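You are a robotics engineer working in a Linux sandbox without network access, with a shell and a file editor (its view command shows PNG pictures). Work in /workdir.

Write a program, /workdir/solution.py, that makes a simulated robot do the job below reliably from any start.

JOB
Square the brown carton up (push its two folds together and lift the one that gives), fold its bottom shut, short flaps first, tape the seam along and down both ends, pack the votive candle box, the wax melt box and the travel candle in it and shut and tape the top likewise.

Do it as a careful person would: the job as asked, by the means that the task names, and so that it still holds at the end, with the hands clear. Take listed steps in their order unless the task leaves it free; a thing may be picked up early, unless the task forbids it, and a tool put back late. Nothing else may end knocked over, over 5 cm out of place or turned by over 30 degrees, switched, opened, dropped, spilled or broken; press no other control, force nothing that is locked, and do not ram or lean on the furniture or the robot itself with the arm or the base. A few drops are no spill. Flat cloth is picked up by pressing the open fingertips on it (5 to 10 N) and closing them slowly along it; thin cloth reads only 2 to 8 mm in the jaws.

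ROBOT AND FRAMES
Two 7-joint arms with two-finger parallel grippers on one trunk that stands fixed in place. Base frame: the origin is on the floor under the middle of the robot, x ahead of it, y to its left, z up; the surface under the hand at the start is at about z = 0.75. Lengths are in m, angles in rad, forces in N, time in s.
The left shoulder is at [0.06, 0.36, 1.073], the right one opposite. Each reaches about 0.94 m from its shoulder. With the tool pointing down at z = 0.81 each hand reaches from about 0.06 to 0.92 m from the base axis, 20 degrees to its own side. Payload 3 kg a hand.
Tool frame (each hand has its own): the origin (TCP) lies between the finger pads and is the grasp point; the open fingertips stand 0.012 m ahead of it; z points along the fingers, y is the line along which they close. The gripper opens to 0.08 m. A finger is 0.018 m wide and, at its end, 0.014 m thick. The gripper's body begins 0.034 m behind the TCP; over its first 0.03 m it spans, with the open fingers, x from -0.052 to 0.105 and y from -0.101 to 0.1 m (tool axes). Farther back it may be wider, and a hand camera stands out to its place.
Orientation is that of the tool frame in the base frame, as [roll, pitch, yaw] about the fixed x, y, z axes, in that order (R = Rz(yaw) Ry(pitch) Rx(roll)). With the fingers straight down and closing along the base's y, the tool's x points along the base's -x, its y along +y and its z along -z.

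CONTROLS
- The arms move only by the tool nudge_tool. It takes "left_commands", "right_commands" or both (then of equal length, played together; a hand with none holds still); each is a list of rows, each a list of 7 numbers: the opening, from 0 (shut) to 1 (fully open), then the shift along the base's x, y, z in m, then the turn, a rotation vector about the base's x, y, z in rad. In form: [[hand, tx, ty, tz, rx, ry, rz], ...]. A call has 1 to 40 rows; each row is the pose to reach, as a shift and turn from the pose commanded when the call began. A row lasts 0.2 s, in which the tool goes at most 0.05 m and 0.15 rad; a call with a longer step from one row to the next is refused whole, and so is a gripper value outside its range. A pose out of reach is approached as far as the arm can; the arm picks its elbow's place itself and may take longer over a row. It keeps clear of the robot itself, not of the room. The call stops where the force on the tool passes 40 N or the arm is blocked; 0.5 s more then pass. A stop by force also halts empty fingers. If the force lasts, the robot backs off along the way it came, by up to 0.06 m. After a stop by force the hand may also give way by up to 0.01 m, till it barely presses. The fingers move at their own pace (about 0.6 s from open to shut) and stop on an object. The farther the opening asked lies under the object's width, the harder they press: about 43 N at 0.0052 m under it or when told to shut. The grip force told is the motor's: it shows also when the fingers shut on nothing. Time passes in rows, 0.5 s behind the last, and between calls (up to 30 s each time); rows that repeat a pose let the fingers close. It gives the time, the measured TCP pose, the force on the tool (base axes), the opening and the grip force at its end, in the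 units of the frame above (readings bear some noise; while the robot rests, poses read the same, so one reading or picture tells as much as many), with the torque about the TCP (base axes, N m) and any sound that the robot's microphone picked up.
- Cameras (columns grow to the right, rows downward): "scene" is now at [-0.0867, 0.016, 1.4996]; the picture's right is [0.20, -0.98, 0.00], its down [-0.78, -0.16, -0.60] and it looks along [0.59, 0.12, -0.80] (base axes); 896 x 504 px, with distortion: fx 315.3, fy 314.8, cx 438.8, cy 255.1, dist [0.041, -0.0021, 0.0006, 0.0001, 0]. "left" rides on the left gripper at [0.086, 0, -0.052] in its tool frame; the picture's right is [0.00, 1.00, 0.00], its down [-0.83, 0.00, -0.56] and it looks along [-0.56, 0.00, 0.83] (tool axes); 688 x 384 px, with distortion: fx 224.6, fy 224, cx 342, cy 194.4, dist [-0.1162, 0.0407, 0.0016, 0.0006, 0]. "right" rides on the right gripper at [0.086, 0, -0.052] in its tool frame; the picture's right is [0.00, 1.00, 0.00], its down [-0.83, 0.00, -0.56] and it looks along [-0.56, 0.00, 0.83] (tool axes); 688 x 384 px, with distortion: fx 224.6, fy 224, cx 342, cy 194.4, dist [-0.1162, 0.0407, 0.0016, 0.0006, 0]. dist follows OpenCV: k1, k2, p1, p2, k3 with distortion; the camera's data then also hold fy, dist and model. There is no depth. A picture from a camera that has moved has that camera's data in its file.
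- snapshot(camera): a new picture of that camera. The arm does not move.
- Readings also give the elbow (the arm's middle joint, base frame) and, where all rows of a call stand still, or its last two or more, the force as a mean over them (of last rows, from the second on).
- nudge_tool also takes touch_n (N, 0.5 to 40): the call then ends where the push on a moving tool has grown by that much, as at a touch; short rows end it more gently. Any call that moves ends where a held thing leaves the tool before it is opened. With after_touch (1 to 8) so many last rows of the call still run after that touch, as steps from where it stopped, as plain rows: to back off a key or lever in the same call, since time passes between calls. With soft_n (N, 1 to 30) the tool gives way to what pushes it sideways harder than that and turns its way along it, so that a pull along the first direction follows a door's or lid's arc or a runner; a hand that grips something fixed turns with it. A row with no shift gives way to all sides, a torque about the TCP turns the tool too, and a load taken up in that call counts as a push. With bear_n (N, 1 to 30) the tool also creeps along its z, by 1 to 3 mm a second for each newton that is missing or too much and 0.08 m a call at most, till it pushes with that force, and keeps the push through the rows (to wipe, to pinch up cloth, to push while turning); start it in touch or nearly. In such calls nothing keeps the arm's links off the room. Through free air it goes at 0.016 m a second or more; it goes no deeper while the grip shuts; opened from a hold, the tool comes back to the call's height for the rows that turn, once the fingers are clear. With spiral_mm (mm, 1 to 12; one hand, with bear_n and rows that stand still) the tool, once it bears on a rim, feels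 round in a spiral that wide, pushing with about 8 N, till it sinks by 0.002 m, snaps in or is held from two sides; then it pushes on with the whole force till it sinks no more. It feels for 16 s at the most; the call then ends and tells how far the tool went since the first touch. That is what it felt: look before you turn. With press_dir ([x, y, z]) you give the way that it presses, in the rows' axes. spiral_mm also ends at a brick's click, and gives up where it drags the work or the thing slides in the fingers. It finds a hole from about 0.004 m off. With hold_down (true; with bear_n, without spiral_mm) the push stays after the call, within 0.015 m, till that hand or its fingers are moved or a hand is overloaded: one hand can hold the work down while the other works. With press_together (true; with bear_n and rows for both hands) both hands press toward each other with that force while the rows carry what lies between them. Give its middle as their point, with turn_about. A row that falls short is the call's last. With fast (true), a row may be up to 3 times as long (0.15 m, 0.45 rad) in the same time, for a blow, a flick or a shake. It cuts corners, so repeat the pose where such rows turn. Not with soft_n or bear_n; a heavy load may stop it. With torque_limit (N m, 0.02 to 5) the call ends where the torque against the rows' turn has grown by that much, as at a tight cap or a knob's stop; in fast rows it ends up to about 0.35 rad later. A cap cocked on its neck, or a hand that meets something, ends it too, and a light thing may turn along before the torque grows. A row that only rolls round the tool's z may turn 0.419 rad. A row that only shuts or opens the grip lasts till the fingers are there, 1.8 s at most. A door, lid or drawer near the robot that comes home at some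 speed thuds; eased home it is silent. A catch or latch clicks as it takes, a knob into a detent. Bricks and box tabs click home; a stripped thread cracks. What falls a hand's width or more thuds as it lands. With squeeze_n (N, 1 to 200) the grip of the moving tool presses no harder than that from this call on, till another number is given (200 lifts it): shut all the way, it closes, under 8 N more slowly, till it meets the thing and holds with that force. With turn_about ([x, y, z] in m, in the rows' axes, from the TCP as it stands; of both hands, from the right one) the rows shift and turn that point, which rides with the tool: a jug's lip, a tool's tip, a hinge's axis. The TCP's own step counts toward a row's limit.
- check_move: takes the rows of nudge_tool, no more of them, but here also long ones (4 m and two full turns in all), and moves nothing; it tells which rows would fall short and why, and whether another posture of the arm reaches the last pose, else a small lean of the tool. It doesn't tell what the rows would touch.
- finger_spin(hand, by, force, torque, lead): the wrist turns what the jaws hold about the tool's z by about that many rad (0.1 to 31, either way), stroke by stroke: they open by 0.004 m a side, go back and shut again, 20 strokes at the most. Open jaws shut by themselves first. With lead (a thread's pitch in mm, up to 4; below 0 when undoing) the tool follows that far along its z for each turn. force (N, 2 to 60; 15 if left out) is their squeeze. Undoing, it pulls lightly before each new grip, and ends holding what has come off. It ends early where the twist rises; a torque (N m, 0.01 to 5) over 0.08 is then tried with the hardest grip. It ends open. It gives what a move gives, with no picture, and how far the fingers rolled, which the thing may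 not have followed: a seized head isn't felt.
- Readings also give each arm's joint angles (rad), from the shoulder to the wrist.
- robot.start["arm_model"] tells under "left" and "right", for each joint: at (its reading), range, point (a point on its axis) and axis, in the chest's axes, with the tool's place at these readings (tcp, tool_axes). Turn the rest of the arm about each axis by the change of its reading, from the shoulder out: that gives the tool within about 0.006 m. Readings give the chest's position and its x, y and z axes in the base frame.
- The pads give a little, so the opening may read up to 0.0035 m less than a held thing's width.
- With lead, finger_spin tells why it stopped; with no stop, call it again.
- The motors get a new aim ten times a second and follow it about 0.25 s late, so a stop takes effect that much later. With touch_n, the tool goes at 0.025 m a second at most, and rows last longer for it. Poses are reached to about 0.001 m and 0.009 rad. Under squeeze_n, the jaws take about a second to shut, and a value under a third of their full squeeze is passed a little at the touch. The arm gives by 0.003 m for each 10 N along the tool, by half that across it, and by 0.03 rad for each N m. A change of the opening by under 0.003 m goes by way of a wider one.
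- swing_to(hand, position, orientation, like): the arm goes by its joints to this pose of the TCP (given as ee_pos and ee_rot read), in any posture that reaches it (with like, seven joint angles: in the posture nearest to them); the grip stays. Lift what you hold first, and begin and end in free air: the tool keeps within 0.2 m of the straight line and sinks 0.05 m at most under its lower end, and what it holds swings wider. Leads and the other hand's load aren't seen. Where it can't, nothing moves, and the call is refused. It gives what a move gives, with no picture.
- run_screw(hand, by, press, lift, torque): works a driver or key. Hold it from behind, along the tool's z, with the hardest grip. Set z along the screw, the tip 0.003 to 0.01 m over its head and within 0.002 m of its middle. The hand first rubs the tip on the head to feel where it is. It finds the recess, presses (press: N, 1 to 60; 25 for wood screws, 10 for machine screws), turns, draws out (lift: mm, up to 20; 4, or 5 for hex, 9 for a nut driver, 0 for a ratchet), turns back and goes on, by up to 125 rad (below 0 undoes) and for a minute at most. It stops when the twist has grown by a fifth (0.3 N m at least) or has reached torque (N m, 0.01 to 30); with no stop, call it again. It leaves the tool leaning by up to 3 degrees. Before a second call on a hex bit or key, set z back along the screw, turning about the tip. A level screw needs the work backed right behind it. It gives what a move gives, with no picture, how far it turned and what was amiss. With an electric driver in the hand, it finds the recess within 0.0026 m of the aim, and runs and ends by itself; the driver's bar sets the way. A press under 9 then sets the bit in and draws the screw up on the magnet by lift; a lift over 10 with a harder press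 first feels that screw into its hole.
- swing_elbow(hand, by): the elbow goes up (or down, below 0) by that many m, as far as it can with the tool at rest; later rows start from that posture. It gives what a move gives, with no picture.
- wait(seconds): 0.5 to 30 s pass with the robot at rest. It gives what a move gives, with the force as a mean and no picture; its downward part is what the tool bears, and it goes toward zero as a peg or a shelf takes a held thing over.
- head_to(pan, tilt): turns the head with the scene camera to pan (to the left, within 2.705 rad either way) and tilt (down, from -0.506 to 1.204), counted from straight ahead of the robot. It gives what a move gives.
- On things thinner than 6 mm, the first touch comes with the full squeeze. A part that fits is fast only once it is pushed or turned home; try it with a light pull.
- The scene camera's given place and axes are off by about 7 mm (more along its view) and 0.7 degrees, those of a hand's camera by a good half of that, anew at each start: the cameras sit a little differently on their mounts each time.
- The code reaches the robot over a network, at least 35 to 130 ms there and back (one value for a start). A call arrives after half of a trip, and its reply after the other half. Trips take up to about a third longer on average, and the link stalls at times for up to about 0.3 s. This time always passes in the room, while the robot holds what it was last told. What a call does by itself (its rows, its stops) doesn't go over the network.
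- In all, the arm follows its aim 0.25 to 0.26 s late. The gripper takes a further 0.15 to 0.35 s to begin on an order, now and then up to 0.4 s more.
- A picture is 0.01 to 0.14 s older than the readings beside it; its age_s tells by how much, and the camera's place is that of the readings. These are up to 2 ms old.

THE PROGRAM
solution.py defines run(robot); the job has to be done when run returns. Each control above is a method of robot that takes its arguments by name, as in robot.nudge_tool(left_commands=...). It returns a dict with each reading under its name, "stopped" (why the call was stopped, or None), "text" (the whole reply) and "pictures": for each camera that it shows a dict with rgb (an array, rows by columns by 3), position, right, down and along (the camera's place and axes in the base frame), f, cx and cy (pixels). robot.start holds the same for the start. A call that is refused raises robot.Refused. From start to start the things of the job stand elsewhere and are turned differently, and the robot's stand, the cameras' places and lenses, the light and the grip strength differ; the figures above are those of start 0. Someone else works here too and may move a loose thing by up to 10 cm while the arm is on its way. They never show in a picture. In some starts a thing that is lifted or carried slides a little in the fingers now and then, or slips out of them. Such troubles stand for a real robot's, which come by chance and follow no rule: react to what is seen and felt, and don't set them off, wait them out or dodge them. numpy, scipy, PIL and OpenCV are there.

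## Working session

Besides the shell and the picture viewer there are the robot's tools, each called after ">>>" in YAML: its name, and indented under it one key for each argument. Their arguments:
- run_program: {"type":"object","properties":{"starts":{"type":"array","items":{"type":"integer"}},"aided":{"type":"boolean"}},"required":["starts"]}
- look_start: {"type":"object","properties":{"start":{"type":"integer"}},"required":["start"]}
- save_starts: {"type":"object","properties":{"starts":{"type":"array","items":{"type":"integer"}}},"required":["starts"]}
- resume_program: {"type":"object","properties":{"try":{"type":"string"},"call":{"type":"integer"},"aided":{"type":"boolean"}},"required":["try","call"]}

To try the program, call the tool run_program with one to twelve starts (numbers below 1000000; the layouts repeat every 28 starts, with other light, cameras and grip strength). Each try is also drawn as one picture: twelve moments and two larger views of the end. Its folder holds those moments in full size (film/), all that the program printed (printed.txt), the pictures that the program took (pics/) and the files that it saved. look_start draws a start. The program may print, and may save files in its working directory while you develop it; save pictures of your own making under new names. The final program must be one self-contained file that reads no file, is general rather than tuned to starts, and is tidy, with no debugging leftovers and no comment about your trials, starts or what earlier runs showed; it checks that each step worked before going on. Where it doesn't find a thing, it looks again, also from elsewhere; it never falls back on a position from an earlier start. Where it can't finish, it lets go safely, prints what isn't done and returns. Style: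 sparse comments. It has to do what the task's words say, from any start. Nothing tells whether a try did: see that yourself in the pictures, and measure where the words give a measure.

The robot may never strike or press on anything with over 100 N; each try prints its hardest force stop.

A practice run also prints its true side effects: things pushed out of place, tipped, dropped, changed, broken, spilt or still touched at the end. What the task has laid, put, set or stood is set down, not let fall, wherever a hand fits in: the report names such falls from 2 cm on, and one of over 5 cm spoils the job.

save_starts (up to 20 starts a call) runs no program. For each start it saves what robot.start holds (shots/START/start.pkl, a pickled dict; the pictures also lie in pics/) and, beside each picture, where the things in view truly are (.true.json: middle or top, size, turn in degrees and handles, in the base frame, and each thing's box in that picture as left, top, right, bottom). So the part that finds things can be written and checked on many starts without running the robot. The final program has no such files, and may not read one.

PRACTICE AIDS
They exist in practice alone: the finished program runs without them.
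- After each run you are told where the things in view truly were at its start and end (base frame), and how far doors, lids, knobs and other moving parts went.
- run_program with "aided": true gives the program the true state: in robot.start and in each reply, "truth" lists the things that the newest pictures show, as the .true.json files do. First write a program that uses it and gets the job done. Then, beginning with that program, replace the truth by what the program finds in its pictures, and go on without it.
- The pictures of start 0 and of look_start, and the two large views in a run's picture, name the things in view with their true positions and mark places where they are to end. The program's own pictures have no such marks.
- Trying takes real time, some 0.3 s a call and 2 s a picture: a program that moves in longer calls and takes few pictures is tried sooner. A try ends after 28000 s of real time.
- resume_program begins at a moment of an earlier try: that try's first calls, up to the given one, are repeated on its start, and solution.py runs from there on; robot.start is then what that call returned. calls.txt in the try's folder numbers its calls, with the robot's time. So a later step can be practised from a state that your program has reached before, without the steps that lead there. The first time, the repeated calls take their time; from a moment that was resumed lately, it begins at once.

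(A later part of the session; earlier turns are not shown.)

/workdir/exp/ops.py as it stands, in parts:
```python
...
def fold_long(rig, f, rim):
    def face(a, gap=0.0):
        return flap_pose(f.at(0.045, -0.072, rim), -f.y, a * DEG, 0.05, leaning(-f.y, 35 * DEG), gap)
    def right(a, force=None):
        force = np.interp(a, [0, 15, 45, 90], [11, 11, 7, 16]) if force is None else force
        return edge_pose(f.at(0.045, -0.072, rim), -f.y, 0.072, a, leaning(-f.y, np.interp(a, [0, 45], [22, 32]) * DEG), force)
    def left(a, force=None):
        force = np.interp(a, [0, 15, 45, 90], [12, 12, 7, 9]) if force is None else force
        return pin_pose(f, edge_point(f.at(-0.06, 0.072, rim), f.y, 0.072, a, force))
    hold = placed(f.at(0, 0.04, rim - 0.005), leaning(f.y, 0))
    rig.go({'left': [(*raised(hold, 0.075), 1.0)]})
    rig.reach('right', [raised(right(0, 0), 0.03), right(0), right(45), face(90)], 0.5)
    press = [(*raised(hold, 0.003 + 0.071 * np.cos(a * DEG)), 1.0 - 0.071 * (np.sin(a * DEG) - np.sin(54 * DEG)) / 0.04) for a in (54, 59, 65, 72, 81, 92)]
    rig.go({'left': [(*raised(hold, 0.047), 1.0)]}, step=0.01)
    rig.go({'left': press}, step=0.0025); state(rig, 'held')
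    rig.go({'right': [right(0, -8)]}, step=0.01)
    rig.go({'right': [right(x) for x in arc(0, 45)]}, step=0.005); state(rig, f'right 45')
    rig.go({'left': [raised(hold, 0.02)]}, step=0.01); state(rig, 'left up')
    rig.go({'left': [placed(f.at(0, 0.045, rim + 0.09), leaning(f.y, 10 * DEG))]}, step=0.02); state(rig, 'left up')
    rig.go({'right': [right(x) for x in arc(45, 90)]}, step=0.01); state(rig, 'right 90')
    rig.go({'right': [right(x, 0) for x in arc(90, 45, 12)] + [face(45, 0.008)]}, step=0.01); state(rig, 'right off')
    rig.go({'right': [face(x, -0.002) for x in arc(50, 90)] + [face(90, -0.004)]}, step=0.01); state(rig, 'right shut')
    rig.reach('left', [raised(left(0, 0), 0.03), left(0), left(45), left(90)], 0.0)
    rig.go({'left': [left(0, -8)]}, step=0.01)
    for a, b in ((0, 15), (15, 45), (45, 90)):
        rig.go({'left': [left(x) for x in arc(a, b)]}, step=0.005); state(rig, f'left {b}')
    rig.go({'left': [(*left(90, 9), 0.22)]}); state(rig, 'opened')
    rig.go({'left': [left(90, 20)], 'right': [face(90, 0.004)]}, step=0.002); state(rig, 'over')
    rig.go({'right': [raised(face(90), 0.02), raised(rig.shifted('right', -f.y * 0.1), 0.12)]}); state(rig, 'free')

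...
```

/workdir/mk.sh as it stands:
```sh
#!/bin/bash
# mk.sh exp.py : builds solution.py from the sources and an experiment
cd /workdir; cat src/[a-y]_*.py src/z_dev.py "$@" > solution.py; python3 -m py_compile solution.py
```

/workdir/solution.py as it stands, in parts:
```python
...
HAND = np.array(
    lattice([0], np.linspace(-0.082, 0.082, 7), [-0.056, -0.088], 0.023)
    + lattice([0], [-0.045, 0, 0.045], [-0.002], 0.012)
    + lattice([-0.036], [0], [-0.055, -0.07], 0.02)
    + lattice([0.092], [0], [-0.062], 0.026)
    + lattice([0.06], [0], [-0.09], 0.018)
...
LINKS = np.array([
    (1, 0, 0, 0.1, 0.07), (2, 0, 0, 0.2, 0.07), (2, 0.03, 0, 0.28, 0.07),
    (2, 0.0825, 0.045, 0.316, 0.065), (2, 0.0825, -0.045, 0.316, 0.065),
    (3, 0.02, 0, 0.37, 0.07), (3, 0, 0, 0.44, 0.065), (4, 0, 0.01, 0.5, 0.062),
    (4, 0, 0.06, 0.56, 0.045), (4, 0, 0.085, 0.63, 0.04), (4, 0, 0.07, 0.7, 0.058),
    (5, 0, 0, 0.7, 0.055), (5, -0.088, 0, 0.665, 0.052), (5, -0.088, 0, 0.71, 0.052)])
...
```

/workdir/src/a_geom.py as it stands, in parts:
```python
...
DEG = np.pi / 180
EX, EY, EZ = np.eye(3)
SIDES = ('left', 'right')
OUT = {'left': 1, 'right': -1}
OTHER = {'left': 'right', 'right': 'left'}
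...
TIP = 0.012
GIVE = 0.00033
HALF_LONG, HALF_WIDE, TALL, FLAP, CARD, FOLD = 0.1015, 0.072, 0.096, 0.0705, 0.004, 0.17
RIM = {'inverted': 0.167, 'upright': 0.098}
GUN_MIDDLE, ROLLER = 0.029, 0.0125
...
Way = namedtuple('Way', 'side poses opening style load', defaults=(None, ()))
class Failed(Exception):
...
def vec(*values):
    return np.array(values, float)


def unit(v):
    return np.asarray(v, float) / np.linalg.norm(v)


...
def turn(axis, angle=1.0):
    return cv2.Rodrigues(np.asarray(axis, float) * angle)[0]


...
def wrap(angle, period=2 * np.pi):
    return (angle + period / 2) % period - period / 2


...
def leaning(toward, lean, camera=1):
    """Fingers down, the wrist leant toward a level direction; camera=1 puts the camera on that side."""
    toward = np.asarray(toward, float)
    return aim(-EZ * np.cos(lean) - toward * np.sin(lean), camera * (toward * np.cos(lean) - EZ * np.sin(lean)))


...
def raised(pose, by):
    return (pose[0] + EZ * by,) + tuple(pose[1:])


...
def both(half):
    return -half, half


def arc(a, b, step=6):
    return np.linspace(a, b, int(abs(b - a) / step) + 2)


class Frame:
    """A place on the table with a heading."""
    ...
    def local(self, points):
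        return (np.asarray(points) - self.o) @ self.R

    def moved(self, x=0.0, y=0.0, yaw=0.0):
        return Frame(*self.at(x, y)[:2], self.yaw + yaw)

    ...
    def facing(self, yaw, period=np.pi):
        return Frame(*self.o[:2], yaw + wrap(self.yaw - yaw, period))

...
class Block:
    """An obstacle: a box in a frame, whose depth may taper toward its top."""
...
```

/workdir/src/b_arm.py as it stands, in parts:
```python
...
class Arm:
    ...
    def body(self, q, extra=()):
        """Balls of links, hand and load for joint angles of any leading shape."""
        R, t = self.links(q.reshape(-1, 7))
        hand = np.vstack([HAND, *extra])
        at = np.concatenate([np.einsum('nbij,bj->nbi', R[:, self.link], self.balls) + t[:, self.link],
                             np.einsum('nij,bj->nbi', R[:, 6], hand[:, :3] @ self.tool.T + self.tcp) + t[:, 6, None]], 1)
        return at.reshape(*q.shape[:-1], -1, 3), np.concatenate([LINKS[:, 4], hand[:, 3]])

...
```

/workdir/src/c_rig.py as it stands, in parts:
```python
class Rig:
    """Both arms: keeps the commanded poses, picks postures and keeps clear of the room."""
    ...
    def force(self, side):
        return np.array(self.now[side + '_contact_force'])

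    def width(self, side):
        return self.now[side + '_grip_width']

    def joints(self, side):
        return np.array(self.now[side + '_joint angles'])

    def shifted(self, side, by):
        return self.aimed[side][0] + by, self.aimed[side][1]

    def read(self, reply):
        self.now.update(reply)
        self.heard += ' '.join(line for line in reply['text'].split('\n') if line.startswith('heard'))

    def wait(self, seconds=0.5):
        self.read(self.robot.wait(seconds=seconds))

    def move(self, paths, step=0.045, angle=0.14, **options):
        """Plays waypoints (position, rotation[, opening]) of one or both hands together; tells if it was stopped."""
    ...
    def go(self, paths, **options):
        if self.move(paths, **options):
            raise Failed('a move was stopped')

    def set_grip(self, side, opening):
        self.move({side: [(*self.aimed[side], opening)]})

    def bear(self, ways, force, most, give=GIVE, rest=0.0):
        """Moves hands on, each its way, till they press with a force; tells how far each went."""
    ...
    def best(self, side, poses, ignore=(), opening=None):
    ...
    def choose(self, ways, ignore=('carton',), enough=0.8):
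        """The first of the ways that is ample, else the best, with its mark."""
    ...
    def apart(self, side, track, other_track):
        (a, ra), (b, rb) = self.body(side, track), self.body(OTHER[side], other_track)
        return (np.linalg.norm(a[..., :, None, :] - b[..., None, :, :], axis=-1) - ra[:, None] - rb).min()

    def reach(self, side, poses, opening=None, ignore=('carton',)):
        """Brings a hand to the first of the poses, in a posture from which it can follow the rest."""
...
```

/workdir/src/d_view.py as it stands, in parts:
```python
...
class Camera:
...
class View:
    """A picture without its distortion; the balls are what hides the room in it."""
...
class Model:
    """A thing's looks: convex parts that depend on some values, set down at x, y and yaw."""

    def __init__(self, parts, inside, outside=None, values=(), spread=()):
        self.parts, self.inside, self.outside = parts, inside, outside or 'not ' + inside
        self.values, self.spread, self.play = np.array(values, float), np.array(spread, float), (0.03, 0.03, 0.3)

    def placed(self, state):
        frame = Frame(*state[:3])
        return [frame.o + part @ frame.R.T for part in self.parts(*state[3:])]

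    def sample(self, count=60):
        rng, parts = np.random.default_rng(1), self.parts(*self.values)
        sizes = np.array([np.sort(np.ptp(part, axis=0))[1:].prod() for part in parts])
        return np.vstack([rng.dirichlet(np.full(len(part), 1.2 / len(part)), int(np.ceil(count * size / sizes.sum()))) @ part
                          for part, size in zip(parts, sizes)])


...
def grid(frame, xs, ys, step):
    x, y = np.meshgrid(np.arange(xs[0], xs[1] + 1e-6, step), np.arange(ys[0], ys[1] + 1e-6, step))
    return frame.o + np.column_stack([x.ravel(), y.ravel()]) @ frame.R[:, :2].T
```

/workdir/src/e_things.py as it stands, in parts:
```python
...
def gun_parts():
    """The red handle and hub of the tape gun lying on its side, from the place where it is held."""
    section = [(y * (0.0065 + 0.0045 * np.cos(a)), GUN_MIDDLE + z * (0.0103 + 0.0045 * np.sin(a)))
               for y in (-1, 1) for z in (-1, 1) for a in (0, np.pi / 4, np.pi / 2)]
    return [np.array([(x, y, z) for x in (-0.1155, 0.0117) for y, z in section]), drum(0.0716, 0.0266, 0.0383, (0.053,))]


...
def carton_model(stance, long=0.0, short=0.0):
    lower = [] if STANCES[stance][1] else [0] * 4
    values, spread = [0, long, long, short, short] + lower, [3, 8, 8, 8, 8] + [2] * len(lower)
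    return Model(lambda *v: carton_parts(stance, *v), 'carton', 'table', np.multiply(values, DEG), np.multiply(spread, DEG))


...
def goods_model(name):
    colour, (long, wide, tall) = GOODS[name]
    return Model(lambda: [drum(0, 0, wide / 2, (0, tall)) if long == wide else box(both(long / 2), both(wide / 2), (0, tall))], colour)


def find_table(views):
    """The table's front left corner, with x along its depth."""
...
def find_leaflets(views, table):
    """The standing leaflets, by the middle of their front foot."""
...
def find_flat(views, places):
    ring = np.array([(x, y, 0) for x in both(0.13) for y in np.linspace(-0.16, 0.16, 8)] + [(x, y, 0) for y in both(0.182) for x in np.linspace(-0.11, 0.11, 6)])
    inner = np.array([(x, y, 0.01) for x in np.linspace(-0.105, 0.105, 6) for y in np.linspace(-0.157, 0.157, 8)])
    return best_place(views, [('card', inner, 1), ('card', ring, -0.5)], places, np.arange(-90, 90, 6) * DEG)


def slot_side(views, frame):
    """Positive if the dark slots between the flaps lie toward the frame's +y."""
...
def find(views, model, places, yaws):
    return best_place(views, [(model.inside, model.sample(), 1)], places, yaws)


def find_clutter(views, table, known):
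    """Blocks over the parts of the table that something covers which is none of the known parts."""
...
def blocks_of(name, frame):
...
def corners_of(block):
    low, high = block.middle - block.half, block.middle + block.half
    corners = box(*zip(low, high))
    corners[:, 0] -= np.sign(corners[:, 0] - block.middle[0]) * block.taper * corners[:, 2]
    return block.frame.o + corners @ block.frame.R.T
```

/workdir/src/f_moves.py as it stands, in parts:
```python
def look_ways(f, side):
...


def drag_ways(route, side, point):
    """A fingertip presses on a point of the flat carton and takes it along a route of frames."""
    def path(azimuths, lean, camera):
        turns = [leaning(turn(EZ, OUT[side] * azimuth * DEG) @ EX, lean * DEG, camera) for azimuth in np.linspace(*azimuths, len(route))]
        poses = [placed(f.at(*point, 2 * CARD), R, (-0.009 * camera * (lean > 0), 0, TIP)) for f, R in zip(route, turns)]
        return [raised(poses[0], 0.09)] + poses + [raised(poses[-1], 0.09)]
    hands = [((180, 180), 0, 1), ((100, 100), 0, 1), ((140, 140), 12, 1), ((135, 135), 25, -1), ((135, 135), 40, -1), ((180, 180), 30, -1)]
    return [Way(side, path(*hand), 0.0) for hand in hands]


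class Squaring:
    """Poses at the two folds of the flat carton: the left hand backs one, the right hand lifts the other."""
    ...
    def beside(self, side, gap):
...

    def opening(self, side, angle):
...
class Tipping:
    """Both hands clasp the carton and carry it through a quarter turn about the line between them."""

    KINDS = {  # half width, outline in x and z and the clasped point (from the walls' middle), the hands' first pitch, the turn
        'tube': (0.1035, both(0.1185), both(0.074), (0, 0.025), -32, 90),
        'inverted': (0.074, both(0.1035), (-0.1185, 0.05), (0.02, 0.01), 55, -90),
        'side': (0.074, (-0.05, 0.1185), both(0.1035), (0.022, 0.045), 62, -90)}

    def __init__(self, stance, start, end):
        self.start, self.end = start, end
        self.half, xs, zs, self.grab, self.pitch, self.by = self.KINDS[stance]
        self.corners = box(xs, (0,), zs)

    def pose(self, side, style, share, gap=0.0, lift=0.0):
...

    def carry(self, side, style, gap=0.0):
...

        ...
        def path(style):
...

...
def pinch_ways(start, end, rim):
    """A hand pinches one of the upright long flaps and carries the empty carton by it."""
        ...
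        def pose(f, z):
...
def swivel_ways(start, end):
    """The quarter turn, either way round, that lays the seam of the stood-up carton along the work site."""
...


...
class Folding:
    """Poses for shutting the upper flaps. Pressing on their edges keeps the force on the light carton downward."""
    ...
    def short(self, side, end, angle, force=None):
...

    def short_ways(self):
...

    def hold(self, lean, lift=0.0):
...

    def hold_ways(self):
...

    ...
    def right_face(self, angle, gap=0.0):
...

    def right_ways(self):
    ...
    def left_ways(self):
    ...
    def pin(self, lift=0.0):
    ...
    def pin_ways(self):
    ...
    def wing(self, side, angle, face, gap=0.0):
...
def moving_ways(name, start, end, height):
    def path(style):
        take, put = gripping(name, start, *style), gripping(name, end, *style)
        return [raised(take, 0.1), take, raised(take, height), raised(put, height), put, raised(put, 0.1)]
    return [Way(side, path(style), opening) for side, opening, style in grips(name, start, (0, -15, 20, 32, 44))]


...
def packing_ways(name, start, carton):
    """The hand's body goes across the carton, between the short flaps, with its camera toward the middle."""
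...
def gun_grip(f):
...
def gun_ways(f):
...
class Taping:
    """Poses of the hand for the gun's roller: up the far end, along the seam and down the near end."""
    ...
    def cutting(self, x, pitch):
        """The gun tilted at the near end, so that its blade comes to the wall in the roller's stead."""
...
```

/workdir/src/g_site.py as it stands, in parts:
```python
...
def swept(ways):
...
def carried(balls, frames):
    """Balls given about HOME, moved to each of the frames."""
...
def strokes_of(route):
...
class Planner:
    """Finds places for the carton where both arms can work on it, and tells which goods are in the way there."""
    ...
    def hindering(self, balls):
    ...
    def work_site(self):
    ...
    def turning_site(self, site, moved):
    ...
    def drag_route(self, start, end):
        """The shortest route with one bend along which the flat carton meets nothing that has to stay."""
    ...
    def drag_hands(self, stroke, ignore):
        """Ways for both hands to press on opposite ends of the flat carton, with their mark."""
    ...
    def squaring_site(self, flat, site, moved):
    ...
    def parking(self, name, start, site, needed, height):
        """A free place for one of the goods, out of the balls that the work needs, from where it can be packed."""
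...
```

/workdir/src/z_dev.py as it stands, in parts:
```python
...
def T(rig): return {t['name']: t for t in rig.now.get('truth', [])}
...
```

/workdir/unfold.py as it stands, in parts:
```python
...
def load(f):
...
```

```bash
cd /workdir; cat > src/h_eyes.py <<'E'

STANCE_SIZES = {'flat': (0.1185, FOLD, 0.013), 'tube': (0.1185, 0.104, 0.148), 'inverted': (0.106, 0.076, 0.238),
                'side': (0.1185, 0.076, 0.207), 'upright': (0.106, 0.076, 0.17)}


class Eyes:
    """Keeps track of where the things are, and tells the rig what stands in the room."""

    def __init__(self, rig):
        self.rig, self.cameras = rig, {name: Camera(name) for name in ('scene', *SIDES)}
        self.models = {'tape gun': GUN, **{name: goods_model(name) for name in GOODS}}
        self.at, self.views, self.leaflets = {}, [], []
        self.table = self.places = self.carton = None

    def view(self, name, picture=None):
        rig, balls = self.rig, []
        for side in SIDES:
            at, radius = rig.body(side, rig.joints(side), rig.width(side) / 0.08)
            balls += list(zip(at, radius))[(len(LINKS) + len(HAND)) * (side == name):]
        if picture is None:
            reply = rig.robot.snapshot(camera=name)
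            note_snap(rig, reply)  # DEV
            picture = reply['pictures'][name]
        return View(self.cameras[name], picture, balls)

    def look(self, *names):
        self.views = [self.view(name) for name in names or self.cameras]
        return self.views

    def look_at(self, f):
        for side in sorted(SIDES, key=lambda side: -OUT[side] * f.local(self.rig.aimed[side][0])[1])[::-1]:
            self.rig.enter(look_ways(f, side), ())
        return self.look()

    def note(self, name, frame):
        self.at[name], self.rig.room[name] = frame, blocks_of(name, frame)
        note_thing(self.rig, name, frame)  # DEV

    def forget(self, name):
        self.rig.room.pop(name, None)
        return self.at.pop(name)

    def note_carton(self, stance, frame, wide=0.0):
        x, y, z = STANCE_SIZES[stance]
        self.carton, self.rig.room['carton'] = frame, [Block(frame, both(x), both(max(y, wide)), (0, z))]

    def seek(self, name, views, places):
        """Looks for the gun or one of the goods among some places."""
        model = self.models[name]
        yaws = np.arange(0, 360, 12) if name == 'tape gun' else np.arange(0, 180, 20 if 'box' in name else 180)
        frame, mark = find(views, model, places, yaws * DEG)
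        if mark > 0.4:
            fit = Fit(views, [model], [frame])
            note_fit(name, fit, mark)  # DEV
            if fit.found > 0.3 and fit.count > 12:
                return fit.frame

    def find_again(self, name, views, around=None):
        """Finds a thing where it was, or near by."""
        last = around or self.at[name]
        fit = Fit(views, [self.models[name]], [last])
        note_fit(name, fit)  # DEV
        if fit.found > 0.55 and fit.agree > 0.75 and fit.count > 20:
            return fit.frame
        return self.seek(name, views, grid(last, both(0.14), both(0.14), 0.012))

    def locate(self, name, views=None):
        """Finds a thing anew, from other places if need be, and tells how far it is from where it was thought to be."""
        last = self.at.get(name)
        frame = last and self.find_again(name, views or self.views)
        for spot in self.lookouts(last):
            if frame:
                break
            frame = self.seek(name, self.look_over(spot), self.places)
        if not frame:
            raise Failed(f'the {name} is nowhere to be seen')
        self.note(name, frame)
        return np.linalg.norm(frame.o - last.o) + 0.03 * abs(wrap(frame.yaw - last.yaw, np.pi)) if last else 1.0

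    def lookouts(self, last):
        spots = [self.table.moved(x, y) for x, y in ((0.2, -0.2), (0.38, -0.25), (0.2, -0.5), (0.2, -0.8), (0.38, -0.75))]
        return [last] + sorted(spots, key=lambda spot: np.linalg.norm(spot.o - last.o)) if last else spots

    def look_over(self, spot):
        """Pictures of a spot from the hand that reaches it better, and from the head."""
        def ways(side):
            toward = unit((self.rig.arm[side].points[1] - spot.o) * [1, 1, 0])
            return [Way(side, [(spot.o + toward * back + EZ * height, leaning(turn(EZ, by * DEG) @ toward, 0))], self.rig.grip[side])
                    for back, height in ((0.05, 0.3), (0.15, 0.33), (-0.04, 0.33)) for by in (0, 50, -50)]
        sides = [side for side in SIDES[::1 if spot.o[1] > 0 else -1] if not self.rig.load[side]]
        try:
            return self.look(self.rig.enter([way for side in sides for way in ways(side)], ()).side, 'scene')
        except Failed:
            return self.look()

    def note_leaflets(self, views):
        self.leaflets = find_leaflets(views, self.table)
        self.rig.room['leaflets'] = [block for frame in self.leaflets for block in blocks_of('leaflet', frame)]

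    def survey(self):
        """Finds the table and all that is on it, and sets the cameras right against each other."""
        first = [self.view(name, picture) for name, picture in self.rig.robot.start['pictures'].items()]
        self.table = find_table(first)
        self.rig.room['walls'] = blocks_of('walls', self.table)
        self.note_leaflets(first)
        self.places = grid(self.table, (0.02, 0.66), (-1.3, -0.03), 0.015)
        flat, mark = find_flat(first, self.places)
        middle = flat if mark > 0.4 else self.table.moved(0.22, -0.5)
        views = self.look_at(Frame(min(middle.o[0], 0.6), np.clip(middle.o[1], -0.3, 0.15), 0))
        flat, mark = find_flat(views, self.places)
        for spot in self.lookouts(None):
            if mark < 0.4:
                views = views + self.look_over(spot)
                flat, mark = find_flat(views, self.places)
        if mark < 0.4:
            raise Failed('the flat carton is nowhere to be seen')
        found = {name: self.seek(name, views, self.places) or self.seek(name, first, self.places) for name in self.models}
        found = {name: frame for name, frame in found.items() if frame}
        fit = Fit(first + views, [FLAT, *map(self.models.get, found)], [flat, *found.values()], list(self.cameras.values()), (16, 10, 6, 4))
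        note_fit('all', fit)  # DEV
        for name, state in zip(found, fit.states[1:]):
            self.note(name, Frame(*state))
        self.note_carton('flat', fit.frame.moved(yaw=np.pi * (slot_side(views, fit.frame) < 0)))
        note_box(self.rig, 'flat', self.carton, [])  # DEV
        self.note_leaflets(first + views)
        for name in self.models:
            if name not in found:
                self.locate(name)
        known = [corners_of(block) for name, blocks in self.rig.room.items() if name != 'walls' for block in blocks]
        self.rig.room['clutter'] = find_clutter(first + views, self.table, known)
        note_room(self)  # DEV

    def see_flat(self):
        """Finds the flat carton anew and tells how far it is from where it was thought to be."""
        last, views = self.carton, self.look_at(self.carton.facing(0, 0.01))
        fit = Fit(views, [FLAT], [last])
        if fit.found < 0.6 or fit.agree < 0.7:
            fit = Fit(views, [FLAT], [find_flat(views, grid(last, both(0.15), both(0.15), 0.012))[0].facing(last.yaw)])
        note_fit('flat', fit)  # DEV
        if fit.found < 0.4:
            raise Failed('the flat carton is not to be seen')
        self.note_carton('flat', fit.frame)
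        note_box(self.rig, 'flat', self.carton, [])  # DEV

    def see_carton(self, stance, guess, long=0.0, short=0.0):
        """Finds the squared carton; gives its shear and the angles of its upper flaps, or None if it stands otherwise."""
        wide = HALF_WIDE - FLAP * np.sin(long * DEG)
        self.note_carton(stance, guess, wide)
        views, model = self.look_at(guess), carton_model(stance, long, short)
        fit = Fit(views, [model], [guess])
        note_fit(stance, fit)  # DEV
        if fit.found < 0.45 or fit.agree < 0.7:
            places = grid(guess, both(0.13), both(0.13), 0.012)
            starts = [find(views, model, places, [guess.yaw + by * DEG])[0] for by in (0, -20, 20, -45, 45)]
            fit = max([fit] + [Fit(views, [model], [start]) for start in starts], key=lambda fit: fit.count)
            note_fit(stance, fit)  # DEV
        if fit.found < 0.35 or fit.agree < 0.6:
            return None
        self.note_carton(stance, fit.frame, wide)
        note_box(self.rig, stance, self.carton, fit.values)  # DEV
        return fit.values[:5] / DEG
E
cat > src/j_job.py <<'E'


class Job:
    def __init__(self, robot):
        self.rig = Rig(robot)
        self.eyes = Eyes(self.rig)
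        self.planner = self.site = self.turning = self.needed = None

    def enter(self, ways, ignore=('carton',)):
        """Starts a move of one hand, with the other out of its way."""
        rig, f = self.rig, self.eyes.carton
        way = rig.choose(ways, ignore)[1]
        other, tracks = OTHER[way.side], rig.best(way.side, way.poses, ignore, way.opening)[1]
        if tracks is not None and rig.apart(way.side, tracks[0], rig.joints(other)[None]) < 0.035:
            rig.enter(aside_ways(f.facing(0, 0.01), other), ())
        rig.reach(way.side, way.poses, way.opening, ignore)
        return way

    def see(self, stance, guess, **flaps):
        values = self.eyes.see_carton(stance, guess, **flaps)
        if values is None:
            raise Failed('the carton does not stand as it should')
        return values

    def plan(self):
        self.planner = planner = Planner(self.rig, self.eyes.table)
        self.site, closing = planner.work_site()
        self.turning, turning = planner.turning_site(self.site, planner.hindering(closing))
        self.needed = np.vstack([closing, turning, swept(gun_ways(self.eyes.at['tape gun']))])
        print('site', self.site, 'turning', self.turning)  # DEV

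    def pick(self, name, ways_from):
        """Grips one of the goods after a last look at it; gives the way that goes on from there."""
        rig, eyes, wide = self.rig, self.eyes, GOODS[name][1][1]
        for _ in range(5):
            way = self.enter(ways_from(eyes.at[name]), (name, 'carton'))
            side, before = way.side, eyes.at[name]
            if eyes.locate(name, eyes.look(side, 'scene')) > 0.012:
                continue
            way = ways_from(eyes.at[name].facing(before.yaw))[[w[:1] + w[2:] for w in ways_from(before)].index(way[:1] + way[2:])]
            above, take = way.poses[:2]
            rig.go({side: [raised(take, 0.04)]}, step=0.03)
            if not rig.move({side: [take]}, step=0.01, touch_n=4):
                rig.set_grip(side, 0)
                rig.go({side: [raised(take, 0.025)]}, step=0.01)
                state(rig, f'picked {name} {rig.width(side):.4f}')  # DEV
                if abs(rig.width(side) - wide) < 0.005:
                    eyes.forget(name)
                    return way
                rig.go({side: [take]}, step=0.01)
                rig.set_grip(side, way.opening)
            rig.go({side: [above]})
            eyes.locate(name, eyes.look(side, 'scene'))
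        raise Failed(f'the {name} could not be gripped')

    def park(self, name, needed):
        rig, eyes = self.rig, self.eyes
        height = 0.08 if rig.room['carton'][0].half[2] < 0.02 else 0.21
        start = eyes.at[name]
        end = self.planner.parking(name, start, self.site, needed, height)
        print('park', name, start, end)  # DEV
        way = self.pick(name, lambda f: moving_ways(name, f, end.facing(f.yaw + end.yaw - start.yaw, np.pi if 'box' in name else 0.01), height))
        side, put = way.side, way.poses[4]
        rig.go({side: way.poses[2:4] + [raised(put, 0.01)]}, step=0.03)
        rig.move({side: [raised(put, -0.001)]}, step=0.004)
        rig.set_grip(side, way.opening)
        rig.go({side: way.poses[5:]})
        eyes.note(name, end)
        eyes.locate(name, eyes.look(side, 'scene'))

    def clear(self, needed):
        for _ in range(6):
            names = self.planner.hindering(needed)
            if not names:
                return
            self.park(names[0], needed)
        raise Failed('the goods could not be put out of the way')

    def lay_flat(self):
        """Clears the way and slides the flat carton to where it can be squared."""
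        eyes, planner, goal = self.eyes, self.planner, None
        for _ in range(7):
            if goal is None:
                goal, balls = planner.squaring_site(eyes.carton, self.turning, planner.hindering(self.needed))
                print('flat', eyes.carton, 'to', goal)  # DEV
                self.clear(np.vstack([self.needed, balls]))
                eyes.see_flat()
            flat = eyes.carton
            off = np.linalg.norm(flat.o - goal.o) + 0.17 * abs(wrap(flat.yaw - goal.yaw))
            if off < 0.03 and min(self.rig.choose(Squaring(flat).ways(side))[0] for side in SIDES) > 0.05:
                return
            route = planner.drag_route(flat, goal) if off > 0.004 else None
            if route is None or planner.hindering(carried(LYING, route[len(route) // 3:])):
                goal = None
            else:
                self.drag(strokes_of(route)[0])
        raise Failed('the flat carton could not be laid ready')

    def drag(self, stroke):
        rig = self.rig
        ways = self.planner.drag_hands(stroke, ('carton',))[1]
        for way in ways:
            self.enter([way])
        rig.go({way.side: [raised(way.poses[1], 0.02), raised(way.poses[1], 0.004)] for way in ways}, step=0.02)
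        gone = rig.bear(dict.fromkeys(SIDES, -EZ), 4, 0.016)
        state(rig, f'pressed {gone}')  # DEV
        rig.go({way.side: [raised(pose, 0.004 - gone[way.side]) for pose in way.poses[2:-1]] for way in ways}, step=0.012)
        state(rig, 'dragged')  # DEV
        rig.go({way.side: [raised(way.poses[-2], 0.01), way.poses[-1]] for way in ways}, step=0.03)
        self.eyes.note_carton('flat', stroke[-1])
        self.eyes.see_flat()

    def square(self):
        rig, f = self.rig, self.eyes.carton
        moves = Squaring(f)
        for side in SIDES:
            rig.enter(moves.ways(side))
        rig.go({side: [raised(moves.beside(side, 0.008), 0.025)] for side in SIDES}, step=0.03)
        rig.go({side: [moves.beside(side, 0.008), moves.beside(side, 0.0)] for side in SIDES}, step=0.005)
        rig.bear({side: -OUT[side] * f.y for side in SIDES}, 21, 0.025)
        left, right = (rig.pose(side) for side in SIDES)
        moves.gives = f.local(right[0] + right[1] @ vec(0, -0.04, TIP))[1]
        moves.long = f.local(left[0])[1] - 0.009 - moves.gives - 0.14
        moves.pushed = {side: OUT[side] * (rig.pose(side)[0] - rig.aimed[side][0]) @ f.y for side in SIDES}
        state(rig, f'pushed {moves.gives:.4f} {moves.long:.4f}')  # DEV
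        if abs(moves.long - 0.2) > 0.008:
            raise Failed('the hands did not meet the two folds')
        for first, last in ((2, 25), (25, 60), (60, 85)):
            rig.go({side: [moves.opening(side, a) for a in arc(first, last, 3)[1:]] for side in SIDES}, step=0.008)
            state(rig, f'opened {last}')  # DEV
        rig.go({'left': [rig.shifted('left', f.y * 0.02 + EZ * 0.01), rig.shifted('left', f.y * 0.07 + EZ * 0.14)]}, step=0.03)

        def round_from(pose, first, angle, by=0.0):
            return pose[0] + 0.14 * f.R @ vec(0, np.cos(first * DEG) - np.cos(angle * DEG), np.sin(angle * DEG) - np.sin(first * DEG)) + by, pose[1]

        rig.go({'right': [round_from(rig.aimed['right'], 81.5, a) for a in arc(84, 134, 3)]}, step=0.01)
        rig.wait(2)
        state(rig, 'creased')  # DEV
        easing = [round_from(rig.pose('right'), 135, a, np.interp(a, [100, 135], [0.007, 0]) * EZ - np.interp(a, [100, 120], [0.005, 0]) * f.y)
                  for a in arc(132, 80, 3)]
        rig.go({'right': easing + [(easing[-1][0] - f.y * 0.03 + EZ * 0.03, easing[-1][1])]}, step=0.01)
        if abs(self.see('tube', f.moved(0, 0.005))[0]) > 10:
            raise Failed('the carton did not stay square')

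    def tip(self, stance, end, result):
        rig, f = self.rig, self.eyes.carton
        moves = Tipping(stance, f, end)
        style = {side: rig.enter(moves.ways(side)).style for side in SIDES}

        def poses(*at):
            return {side: [moves.pose(side, style[side], *where) for where in at] for side in SIDES}

        rig.go(poses((0, 0.014, 0.02), (0, 0.012), (0, 0.003)), step=0.02)
        gap, shift = 0.003, 0.0
        for _ in range(8):
            pushes = [OUT[side] * rig.force(side) @ f.y for side in SIDES]
            if np.mean(pushes) > 6.5:
                break
            gap -= min(0.003, (9 - np.mean(pushes)) * GIVE)
            rig.go(poses((0, gap)), step=0.003)
        else:
            raise Failed('the hands did not meet the carton')
        state(rig, f'clasped {gap:.4f} {list(style.values())}')  # DEV
        rig.go({side: moves.carry(side, style[side], gap) for side in SIDES}, step=0.015, angle=0.08)
        state(rig, 'carried')  # DEV
        rig.go(poses((1, gap)), step=0.003)
        state(rig, 'set down')  # DEV
        rig.go(poses((1, gap + 0.003), (1, 0.012)), step=0.005)
        rig.go(poses((1, 0.03, 0.09)))
        self.see(result, end.moved(yaw=np.pi / 2 * (stance == 'tube')))

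    def carry_by_flap(self, ways, stance):
        rig = self.rig
        way = self.enter(ways)
        side = way.side
        rig.go({side: way.poses[1:2]}, step=0.02)
        rig.set_grip(side, 0)
        state(rig, f'pinched {side} {rig.width(side):.4f}')  # DEV
        if rig.width(side) > 0.001:
            rig.go({side: way.poses[2:-2]}, step=0.012, angle=0.08)
            rig.go({side: way.poses[-2:-1]}, step=0.004)
            state(rig, 'moved')  # DEV
        rig.set_grip(side, 0.5)
        rig.go({side: [raised(rig.aimed[side], 0.055)]})
        self.see(stance, self.site)

    def crease_shorts(self, folding, crease):
        rig = self.rig
        side = self.enter(folding.short_ways()).side
        for end in (1, -1):
            def at(angle, force=None):
                return folding.short(side, end, angle, force)
            rig.go({side: [raised(at(0, 0), 0.02), at(0, -9)]}, step=0.03)
            rig.go({side: [at(0)]}, step=0.002)
            state(rig, 'on short')  # DEV
            rig.go({side: [at(a) for a in arc(0, crease)]}, step=0.01)
            state(rig, 'short')  # DEV
            rig.go({side: [at(a, 0) for a in arc(crease, 60, 12)] + [raised(at(60, 0), 0.055)]})

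    def shut_longs(self, folding):
        """Ends with the left fingertips across the seam."""
        rig, f = self.rig, folding.f
        lean = rig.enter(folding.hold_ways()).style
        rig.enter(folding.right_ways())
        rig.go({'left': [folding.hold(lean, 0.052)]}, step=0.02)
        rig.go({'left': [folding.hold(lean)]}, step=0.004)
        state(rig, 'held')  # DEV
        rig.go({'right': [folding.right(0, -9)]}, step=0.01)
        rig.go({'right': [folding.right(a) for a in arc(0, 45)]}, step=0.005)
        state(rig, 'right 45')  # DEV
        rig.go({'left': [folding.hold(lean, 0.02)]}, step=0.01)
        rig.go({'left': [(folding.hold(lean, 0.095)[0] + f.y * 0.005, leaning(f.y, max(10, lean) * DEG))]}, step=0.02)
        rig.go({'right': [folding.right(a) for a in arc(45, 90)]}, step=0.01)
        state(rig, 'right 90')  # DEV
        rig.go({'right': [folding.right(a, 0) for a in arc(90, 45, 12)] + [folding.right_face(45, 0.008)]}, step=0.01)
        rig.go({'right': [folding.right_face(a, -0.002) for a in arc(50, 90)] + [folding.right_face(90, -0.004)]}, step=0.01)
        state(rig, 'right shut')  # DEV
        style = rig.enter(folding.left_ways()).style
        rig.go({'left': [folding.left(style, 0, -9)]}, step=0.01)
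        rig.go({'left': [folding.left(style, a) for a in arc(0, 90)] + [(*folding.left(style, 90), 0.22)] * 3}, step=0.005)
        state(rig, 'left shut')  # DEV
        rig.go({'left': [folding.left(style, 90, 20)], 'right': [folding.right_face(90, 0.004)]}, step=0.002)
        rig.go({'right': [folding.right_face(90, 0.02), raised(rig.shifted('right', -f.y * 0.1), 0.12)]})
        state(rig, 'seam held')  # DEV

    def take_gun(self):
        rig, eyes = self.rig, self.eyes
        for _ in range(5):
            rig.enter(gun_ways(eyes.at['tape gun']), ('tape gun',))
            if eyes.locate('tape gun', eyes.look('right', 'scene')) > 0.012:
                continue
            take = gun_grip(eyes.at['tape gun'])
            rig.go({'right': [raised(take, 0.035)]}, step=0.03)
            if not rig.move({'right': [take]}, step=0.01, touch_n=5):
                rig.set_grip('right', 0)
                if abs(rig.width('right') - 0.022) < 0.005:
                    eyes.look('right')  # DEV
                    rig.go({'right': [raised(take, 0.02)]}, step=0.004)
                    rig.go({'right': [raised(take, 0.26)]}, step=0.02)
                    state(rig, f'gun {rig.width("right"):.4f} {rig.now["right_grip_force"]}')  # DEV
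                    eyes.look('right')  # DEV
                    rig.load['right'] = [GUN_BALLS]
                    return eyes.forget('tape gun')
                rig.set_grip('right', 0.7)
            rig.go({'right': [raised(take, 0.13)]})
        raise Failed('the tape gun could not be gripped')

    def return_gun(self, home):
        rig, put = self.rig, gun_grip(home)
        rig.reach('right', [raised(put, 0.2), raised(put, 0.01)], ignore=())
        self.eyes.look('right')  # DEV
        rig.go({'right': [raised(put, 0.04)]}, step=0.02)
        rig.go({'right': [put]}, step=0.004)
        rig.set_grip('right', 0.7)
        rig.load['right'] = []
        rig.go({'right': [raised(put, 0.13)]})
        self.eyes.note('tape gun', home)
        self.eyes.locate('tape gun', self.eyes.look('right', 'scene'))

    def tape(self, folding):
        rig, f = self.rig, folding.f
        moves = Taping(f, folding.rim)
        way = rig.choose(moves.ways())[1]
        rig.reach('right', way.poses)
        (far, near), end, top = way.style, moves.END, moves.top + ROLLER

        def roller(pitch):
            return f.local(rig.aimed['right'][0] - moves.pose(0, 0, pitch)[0] + f.o)

        def rounding(side, x, z, pitches):
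            return [moves.pose(x - side * ROLLER * (1 - np.cos(a)), z - ROLLER * (1 - np.sin(a)), pitch)
                    for a, pitch in zip(np.linspace(0, np.pi / 2, 5), np.linspace(*pitches, 5))]

        rig.go({'right': [moves.pose(end + 0.006, moves.low, far)]}, step=0.02)
        rig.wait()
        rest, rig.heard = rig.force('right'), ''
        rig.bear({'right': -f.x}, 4.5, 0.025, 0.0006, rest)
        x = roller(far)[0]
        state(rig, f'far wall {x - end:.4f} rest {rest}')  # DEV
        rig.go({'right': rounding(1, x, top - 0.004, (far, moves.TOP))}, step=0.004)
        rig.bear({'right': -EZ}, 7, 0.015, rest=rest)
        z = roller(moves.TOP)[2]
        state(rig, f'top {z - top:.4f} rips {rig.heard.count("rip")}')  # DEV
        rig.go({'right': [moves.pose(0.02, z, moves.TOP)]}, step=0.005)
        state(rig, f'middle rips {rig.heard.count("rip")}')  # DEV
        if 'rip' not in rig.heard:
            raise Failed('the tape did not take')
        rig.go({'left': [rig.shifted('left', EZ * 0.03)]}, step=0.006)
        rig.go({'left': [rig.shifted('left', f.R @ vec(-0.02, 0.1, 0.02))]})
        rig.enter(folding.pin_ways())
        rig.go({'left': [folding.pin(0.004)]}, step=0.012)
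        rig.bear({'left': -EZ}, 10, 0.016)
        state(rig, 'pinned')  # DEV
        x = -end + 0.001
        rig.go({'right': [moves.pose(-0.05, z, 65)]}, step=0.005)
        rig.go({'right': rounding(-1, x, z, (near, near + 4))[::-1]}, step=0.004)
        state(rig, 'rounded')  # DEV
        rig.go({'right': [moves.pose(x, top - 0.022, near)]}, step=0.004)
        x += rig.bear({'right': f.x}, 4.5, 0.025, 0.0005, rest)['right']
        state(rig, f'near wall {x + end:.4f}')  # DEV
        rig.go({'right': [moves.pose(x, moves.low, near)]}, step=0.004)
        state(rig, f'down rips {rig.heard.count("rip")}')  # DEV
        for pitch in range(48, 76, 4):
            rig.go({'right': [moves.cutting(x, pitch)]}, step=0.005)
            if 'snap' in rig.heard:
                break
        state(rig, f'cut {pitch} {"snap" in rig.heard}')  # DEV
        if 'snap' not in rig.heard:
            raise Failed('the tape was not cut')
        rig.go({'right': [rig.shifted('right', -f.x * 0.015)]}, step=0.005)
        rig.go({'right': [moves.pose(-end - 0.02, top + 0.04, pitch)], 'left': [folding.pin(0.05)]}, step=0.02)

    def seal(self, stance, crease):
        folding = Folding(self.eyes.carton, RIM[stance])
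        self.crease_shorts(folding, crease)
        self.see(stance, self.eyes.carton, short=50)
        folding = Folding(self.eyes.carton, RIM[stance])
        self.shut_longs(folding)
        self.eyes.note_carton(stance, folding.f)
        self.rig.room['carton'] = [Block(folding.f, both(0.104), both(0.074), (0, folding.rim + CARD / 2))]
        home = self.take_gun()
        self.tape(folding)
        self.return_gun(home)
        self.see(stance, folding.f, long=90, short=90)

    def swing_longs(self, outward):
        rig, folding = self.rig, Folding(self.eyes.carton, RIM['upright'])
        for side in SIDES:
            rig.enter((folding.spread_ways if outward else folding.raise_ways)(side))
        if outward:
            rig.go({side: [folding.wing(side, 0, -1, 0.01)] for side in SIDES}, step=0.015)
            rig.go({side: [folding.wing(side, a, -1) for a in arc(0, -95)] for side in SIDES}, step=0.01)
            rig.go({side: [folding.wing(side, a, -1) for a in arc(-95, -40, 12)] + [raised(folding.wing(side, -30, -1), 0.08)] for side in SIDES}, step=0.015)
        else:
            rig.go({side: [folding.wing(side, -55, 1, 0.02)] for side in SIDES}, step=0.02)
            rig.go({side: [folding.wing(side, a, 1) for a in arc(-55, 4)] for side in SIDES}, step=0.008)
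            rig.go({side: [folding.wing(side, 0, 1, 0.02), raised(folding.wing(side, 0, 1, 0.025), 0.06)] for side in SIDES}, step=0.015)
        self.see('upright', folding.f, long=-50 * outward)

    def pack(self, name):
        rig, eyes = self.rig, self.eyes
        eyes.locate(name, eyes.look())
        if rig.choose(packing_ways(name, eyes.at[name], eyes.carton), (name, 'carton'))[0] < 0.1:
            self.park(name, carried(STANDING, [eyes.carton]))
        way = self.pick(name, lambda f: packing_ways(name, f, eyes.carton))
        side, put = way.side, way.poses[4]
        rig.go({side: way.poses[2:4]}, step=0.03)
        rig.go({side: [raised(put, 0.04)]}, step=0.025)
        rig.go({side: [raised(put, 0.012)]}, step=0.007)
        for _ in range(4):
            above = rig.aimed[side][0][2] - put[0][2]
            if above > 0.0005 and rig.force(side)[2] < 20:
                rig.go({side: [rig.shifted(side, -EZ * min(above, 0.004))]})
        state(rig, f'lowered {rig.pose(side)[0][2] - put[0][2]:.4f} {rig.width(side):.4f}')  # DEV
        rig.set_grip(side, (GOODS[name][1][1] + 0.012) / 0.08)
        rig.go({side: way.poses[5:]}, step=0.025)
        eyes.look(side)  # DEV

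    def work(self):
        eyes = self.eyes
        eyes.survey()
        self.plan()
        self.lay_flat()
        self.square()
        self.tip('tube', self.turning, 'inverted')
        self.carry_by_flap(swivel_ways(eyes.carton.moved(yaw=-np.pi / 2), self.site), 'inverted')
        self.seal('inverted', 106)
        self.tip('inverted', self.turning, 'side')
        self.tip('side', self.turning, 'upright')
        if self.turning is not self.site:
            self.carry_by_flap(pinch_ways(eyes.carton, self.site, RIM['upright']), 'upright')
        self.swing_longs(True)
        for name in GOODS:
            self.pack(name)
        self.see('upright', eyes.carton, long=-55)
        self.swing_longs(False)
        self.seal('upright', 103)


def run(robot):
    job = Job(robot)
    try:
        job.work()
    except Failed as trouble:
        print('Not done:', trouble)
        note_end(job)  # DEV
E
python3 - <<'E'
p='/workdir/src/f_moves.py'; s=open(p).read()
s=s.replace("def drag_ways",'''def aside_ways(f, side):
    return [Way(side, [(f.at(x, OUT[side] * out, height), leaning(OUT[side] * f.y, 10 * DEG))], 1.0)
            for out, height in ((0.36, 0.36), (0.28, 0.38), (0.22, 0.44)) for x in (0, 0.08, -0.08)]


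def drag_ways''',1)
s=s.replace("return [Way(side, path(style), opening) for side, opening, style in grips","return [Way(side, path(style), opening, style) for side, opening, style in grips")
open(p,'w').write(s)
E
sed -n 1,400p /workdir/shots/9/pics/000_scene.true.json | tr -d ' \n' | cut -c1-2600
```

```text
{"time_s":0.0,"things":[{"name":"browncarton","centre":[0.44,0.16,0.752],"size":[0.2,0.096,0.004],"yaw":-90.0,"tilt":0,"foot_top_z":[0.75,0.753]},{"name":"votivecandlebox","centre":[0.43,0.395,0.77],"size":[0.09,0.046,0.04],"yaw":58.0,"tilt":0,"foot_top_z":[0.75,0.79],"box":[367,241,403,281]},{"name":"browncartoninside","top":[0.398,0.16,0.823],"size":[0.188,0.128],"yaw":-90.0},{"name":"waxmeltbox","centre":[0.338,0.453,0.764],"size":[0.085,0.05,0.028],"yaw":93.0,"tilt":0,"foot_top_z":[0.75,0.778],"box":[323,267,367,299]},{"name":"travelcandle","centre":[0.626,0.402,0.77],"size":[0.056,0.056,0.04],"yaw":110.0,"tilt":0,"foot_top_z":[0.75,0.79],"box":[404,198,425,221]},{"name":"browncartonbackwall","centre":[0.44,0.02,0.761],"moves":"turns","axis":[-1.0,0.0,0.0],"pivot":[0.44,-0.08,0.759],"now":178.0,"shut_open":[90.0,0.0],"box":[485,278,583,341]},{"name":"browncartonbacktopflap","centre":[0.524,0.02,0.761],"handles":[[0.551,0.02,0.761]],"moves":"turns","axis":[0.0,1.0,0.0],"pivot":[0.488,0.02,0.761],"now":0.0,"shut_open":[90.0,0.0],"box":[499,258,586,304]},{"name":"browncartonfronttopflap","centre":[0.524,0.16,0.752],"handles":[[0.551,0.16,0.752]],"moves":"turns","axis":[0.0,-1.0,0.0],"pivot":[0.488,0.16,0.752],"now":0.0,"shut_open":[90.0,0.0],"box":[455,245,506,278]},{"name":"browncartonleftwall","centre":[0.44,0.19,0.758],"moves":"turns","axis":[-1.0,0.0,0.0],"pivot":[0.44,0.12,0.759],"now":2.0,"shut_open":[90.0,0.0],"box":[429,264,497,309]},{"name":"browncartonlefttopflap","centre":[0.52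,0.19,0.758],"handles":[[0.547,0.19,0.758]],"moves":"turns","axis":[0.0,1.0,-0.03],"pivot":[0.484,0.19,0.758],"now":0.0,"shut_open":[90.0,0.0],"box":[444,245,504,279]},{"name":"browncartonbackbottomflap","centre":[0.356,0.02,0.761],"handles":[[0.329,-0.012,0.761]],"moves":"turns","axis":[0.0,-1.0,0.0],"pivot":[0.392,0.02,0.761],"now":0.0,"shut_open":[90.0,0.0],"box":[477,310,574,371]},{"name":"browncartonfrontbottomflap","centre":[0.356,0.16,0.752],"handles":[[0.329,0.192,0.752]],"moves":"turns","axis":[0.0,1.0,0.0],"pivot":[0.392,0.16,0.752],"now":0.0,"shut_open":[90.0,0.0],"box":[417,311,501,347]},{"name":"browncartonleftbottomflap","centre":[0.36,0.19,0.758],"handles":[[0.333,0.168,0.759]],"moves":"turns","axis":[0.0,-1.0,0.03],"pivot":[0.396,0.19,0.758],"now":0.0,"shut_open":[90.0,0.0],"box":[418,291,485,335]},{"name":"cartonleaflet","centre":[0.769,0.09,0.883],"size":[0.42,0.193,0.265],"yaw":-90.0,"tilt":0,"foot_top_z":[0.75,1.015],"box":[455,98,652,256]},{"name":"redtapegun","centre":[0.459,-0.213,0.779],"size":[0.307,0.125,0.058],"yaw":5.0,"tilt":0,"foot_top_z":[
```

```bash
cd /workdir; cat >> src/z_dev.py <<'E'
SEEN = {}
def note_snap(rig, reply):
    if SEEN.get('t') != rig.now['t']: SEEN.clear(); SEEN['t'] = rig.now['t']
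    SEEN.update({t['name']: t for t in reply.get('truth', [])})
def _err(a, b, period): return f'{1000 * (a.o - b.o)[0]:.0f},{1000 * (a.o - b.o)[1]:.0f},{wrap(a.yaw - b.yaw, period) / DEG:.1f}'
FITS = []
def note_fit(name, fit, mark=None): FITS.append(f'{name[:4]} n{fit.count} a{fit.agree:.2f} f{fit.found:.2f}' + (f' m{mark:.2f}' if mark else ''))
def _fits():
    s = '; '.join(FITS[-3:]); FITS.clear(); return s
def note_thing(rig, name, f):
    t = SEEN.get('red tape gun' if name == 'tape gun' else name) if SEEN.get('t') == rig.now['t'] else None; e = ''
    if t: e = _err(f, Frame(*t['handles'][0][:2], t['yaw'] * DEG).moved(0.066) if name == 'tape gun' else Frame(*t['centre'][:2], t['yaw'] * DEG), np.pi if name != 'travel candle' else 1e-6)
    if FITS or e: print(f'{rig.now["t"]:.0f} SEE {name[:4]} {f} err {e} [{_fits()}]')
def note_box(rig, stance, f, values):
    W = [SEEN.get('brown carton' + k) for k in ('', ' back wall', ' left wall', ' right wall')]; e = ''
    if stance == 'flat':
        if W[1] and W[2]:
            C, B = np.array(W[1]['pivot'])[:2], np.array(W[2]['pivot'])[:2]; d = unit(C - B)
            e = _err(f, Frame(*(C - d * 0.17 + B + d * 0.03) / 2, np.arctan2(d[1], d[0]) + np.pi / 2), 2 * np.pi)
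    else:
        P = [(np.array(a['centre']), np.array(b['centre'])) for a, b in (W[:2], W[2:]) if a and b]
        if P:
            d = max((b - a for a, b in P), key=lambda d: np.hypot(*d[:2]) * (1 + 9 * (np.linalg.norm(d) > 0.17)))
            e = _err(f, Frame(*((P[0][0] + P[0][1]) / 2)[:2], np.arctan2(d[1], d[0])), np.pi / 2)
    rig.now['truth'] = [t for t in SEEN.values() if isinstance(t, dict)]
    print(f'{rig.now["t"]:.0f} SEE {stance} {f} err {e} v', *np.round(np.array(values)[:5] / DEG).astype(int), f'[{_fits()}]', flaps(rig))
def note_room(eyes):
    print('table', eyes.table, 'leaflets', eyes.leaflets, 'clutter', [(*corners_of(b)[:, :2].min(0).round(2), *corners_of(b)[:, :2].max(0).round(2)) for b in eyes.rig.room['clutter']])
    print('mounts', *[(c.mount * 1000).round().astype(int) for c in eyes.cameras.values()])
def note_end(job):
    import traceback; print(*[f'{f.name}:{f.lineno}' for f in traceback.extract_tb(__import__('sys').exc_info()[2])][1:], _fits())
    job.eyes.look()
def flaps(rig):
    o = []
    for n, t in T(rig).items():
        if 'flap' in n: w = n.split(); o.append(f"{w[3][0].upper()}{w[2][0] if w[2] != 'back' else 'k'}{t['now']:.0f}")
        elif 'wall' in n and ('left' in n or 'right' in n): o.append(f"sq{t['now']:.0f}")
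    o = [x for x in o if not (x[0] in 'TB' and abs(float(x[2:])) < 3)]
    if sum(x[0] == 'B' and abs(float(x[2:]) - 90) < 2 for x in o) >= 3: o = [x for x in o if not (x[0] == 'B' and abs(float(x[2:]) - 90) < 2)] + ['B=']
    return ' '.join(sorted(set(o)))
def state(rig, tag=''):
    F = lambda v: ','.join(f'{x:.0f}' for x in v + 0.0).replace('-0', '0')
    print(round(rig.now['t']), tag, 'L', F(rig.force('left')), 'R', F(rig.force('right')), flaps(rig))
E
./mk.sh; wc -l solution.py; python3 -m pyflakes solution.py 2>&1 | head
```

```text
1898 solution.py
python3.13: No module named pyflakes
```

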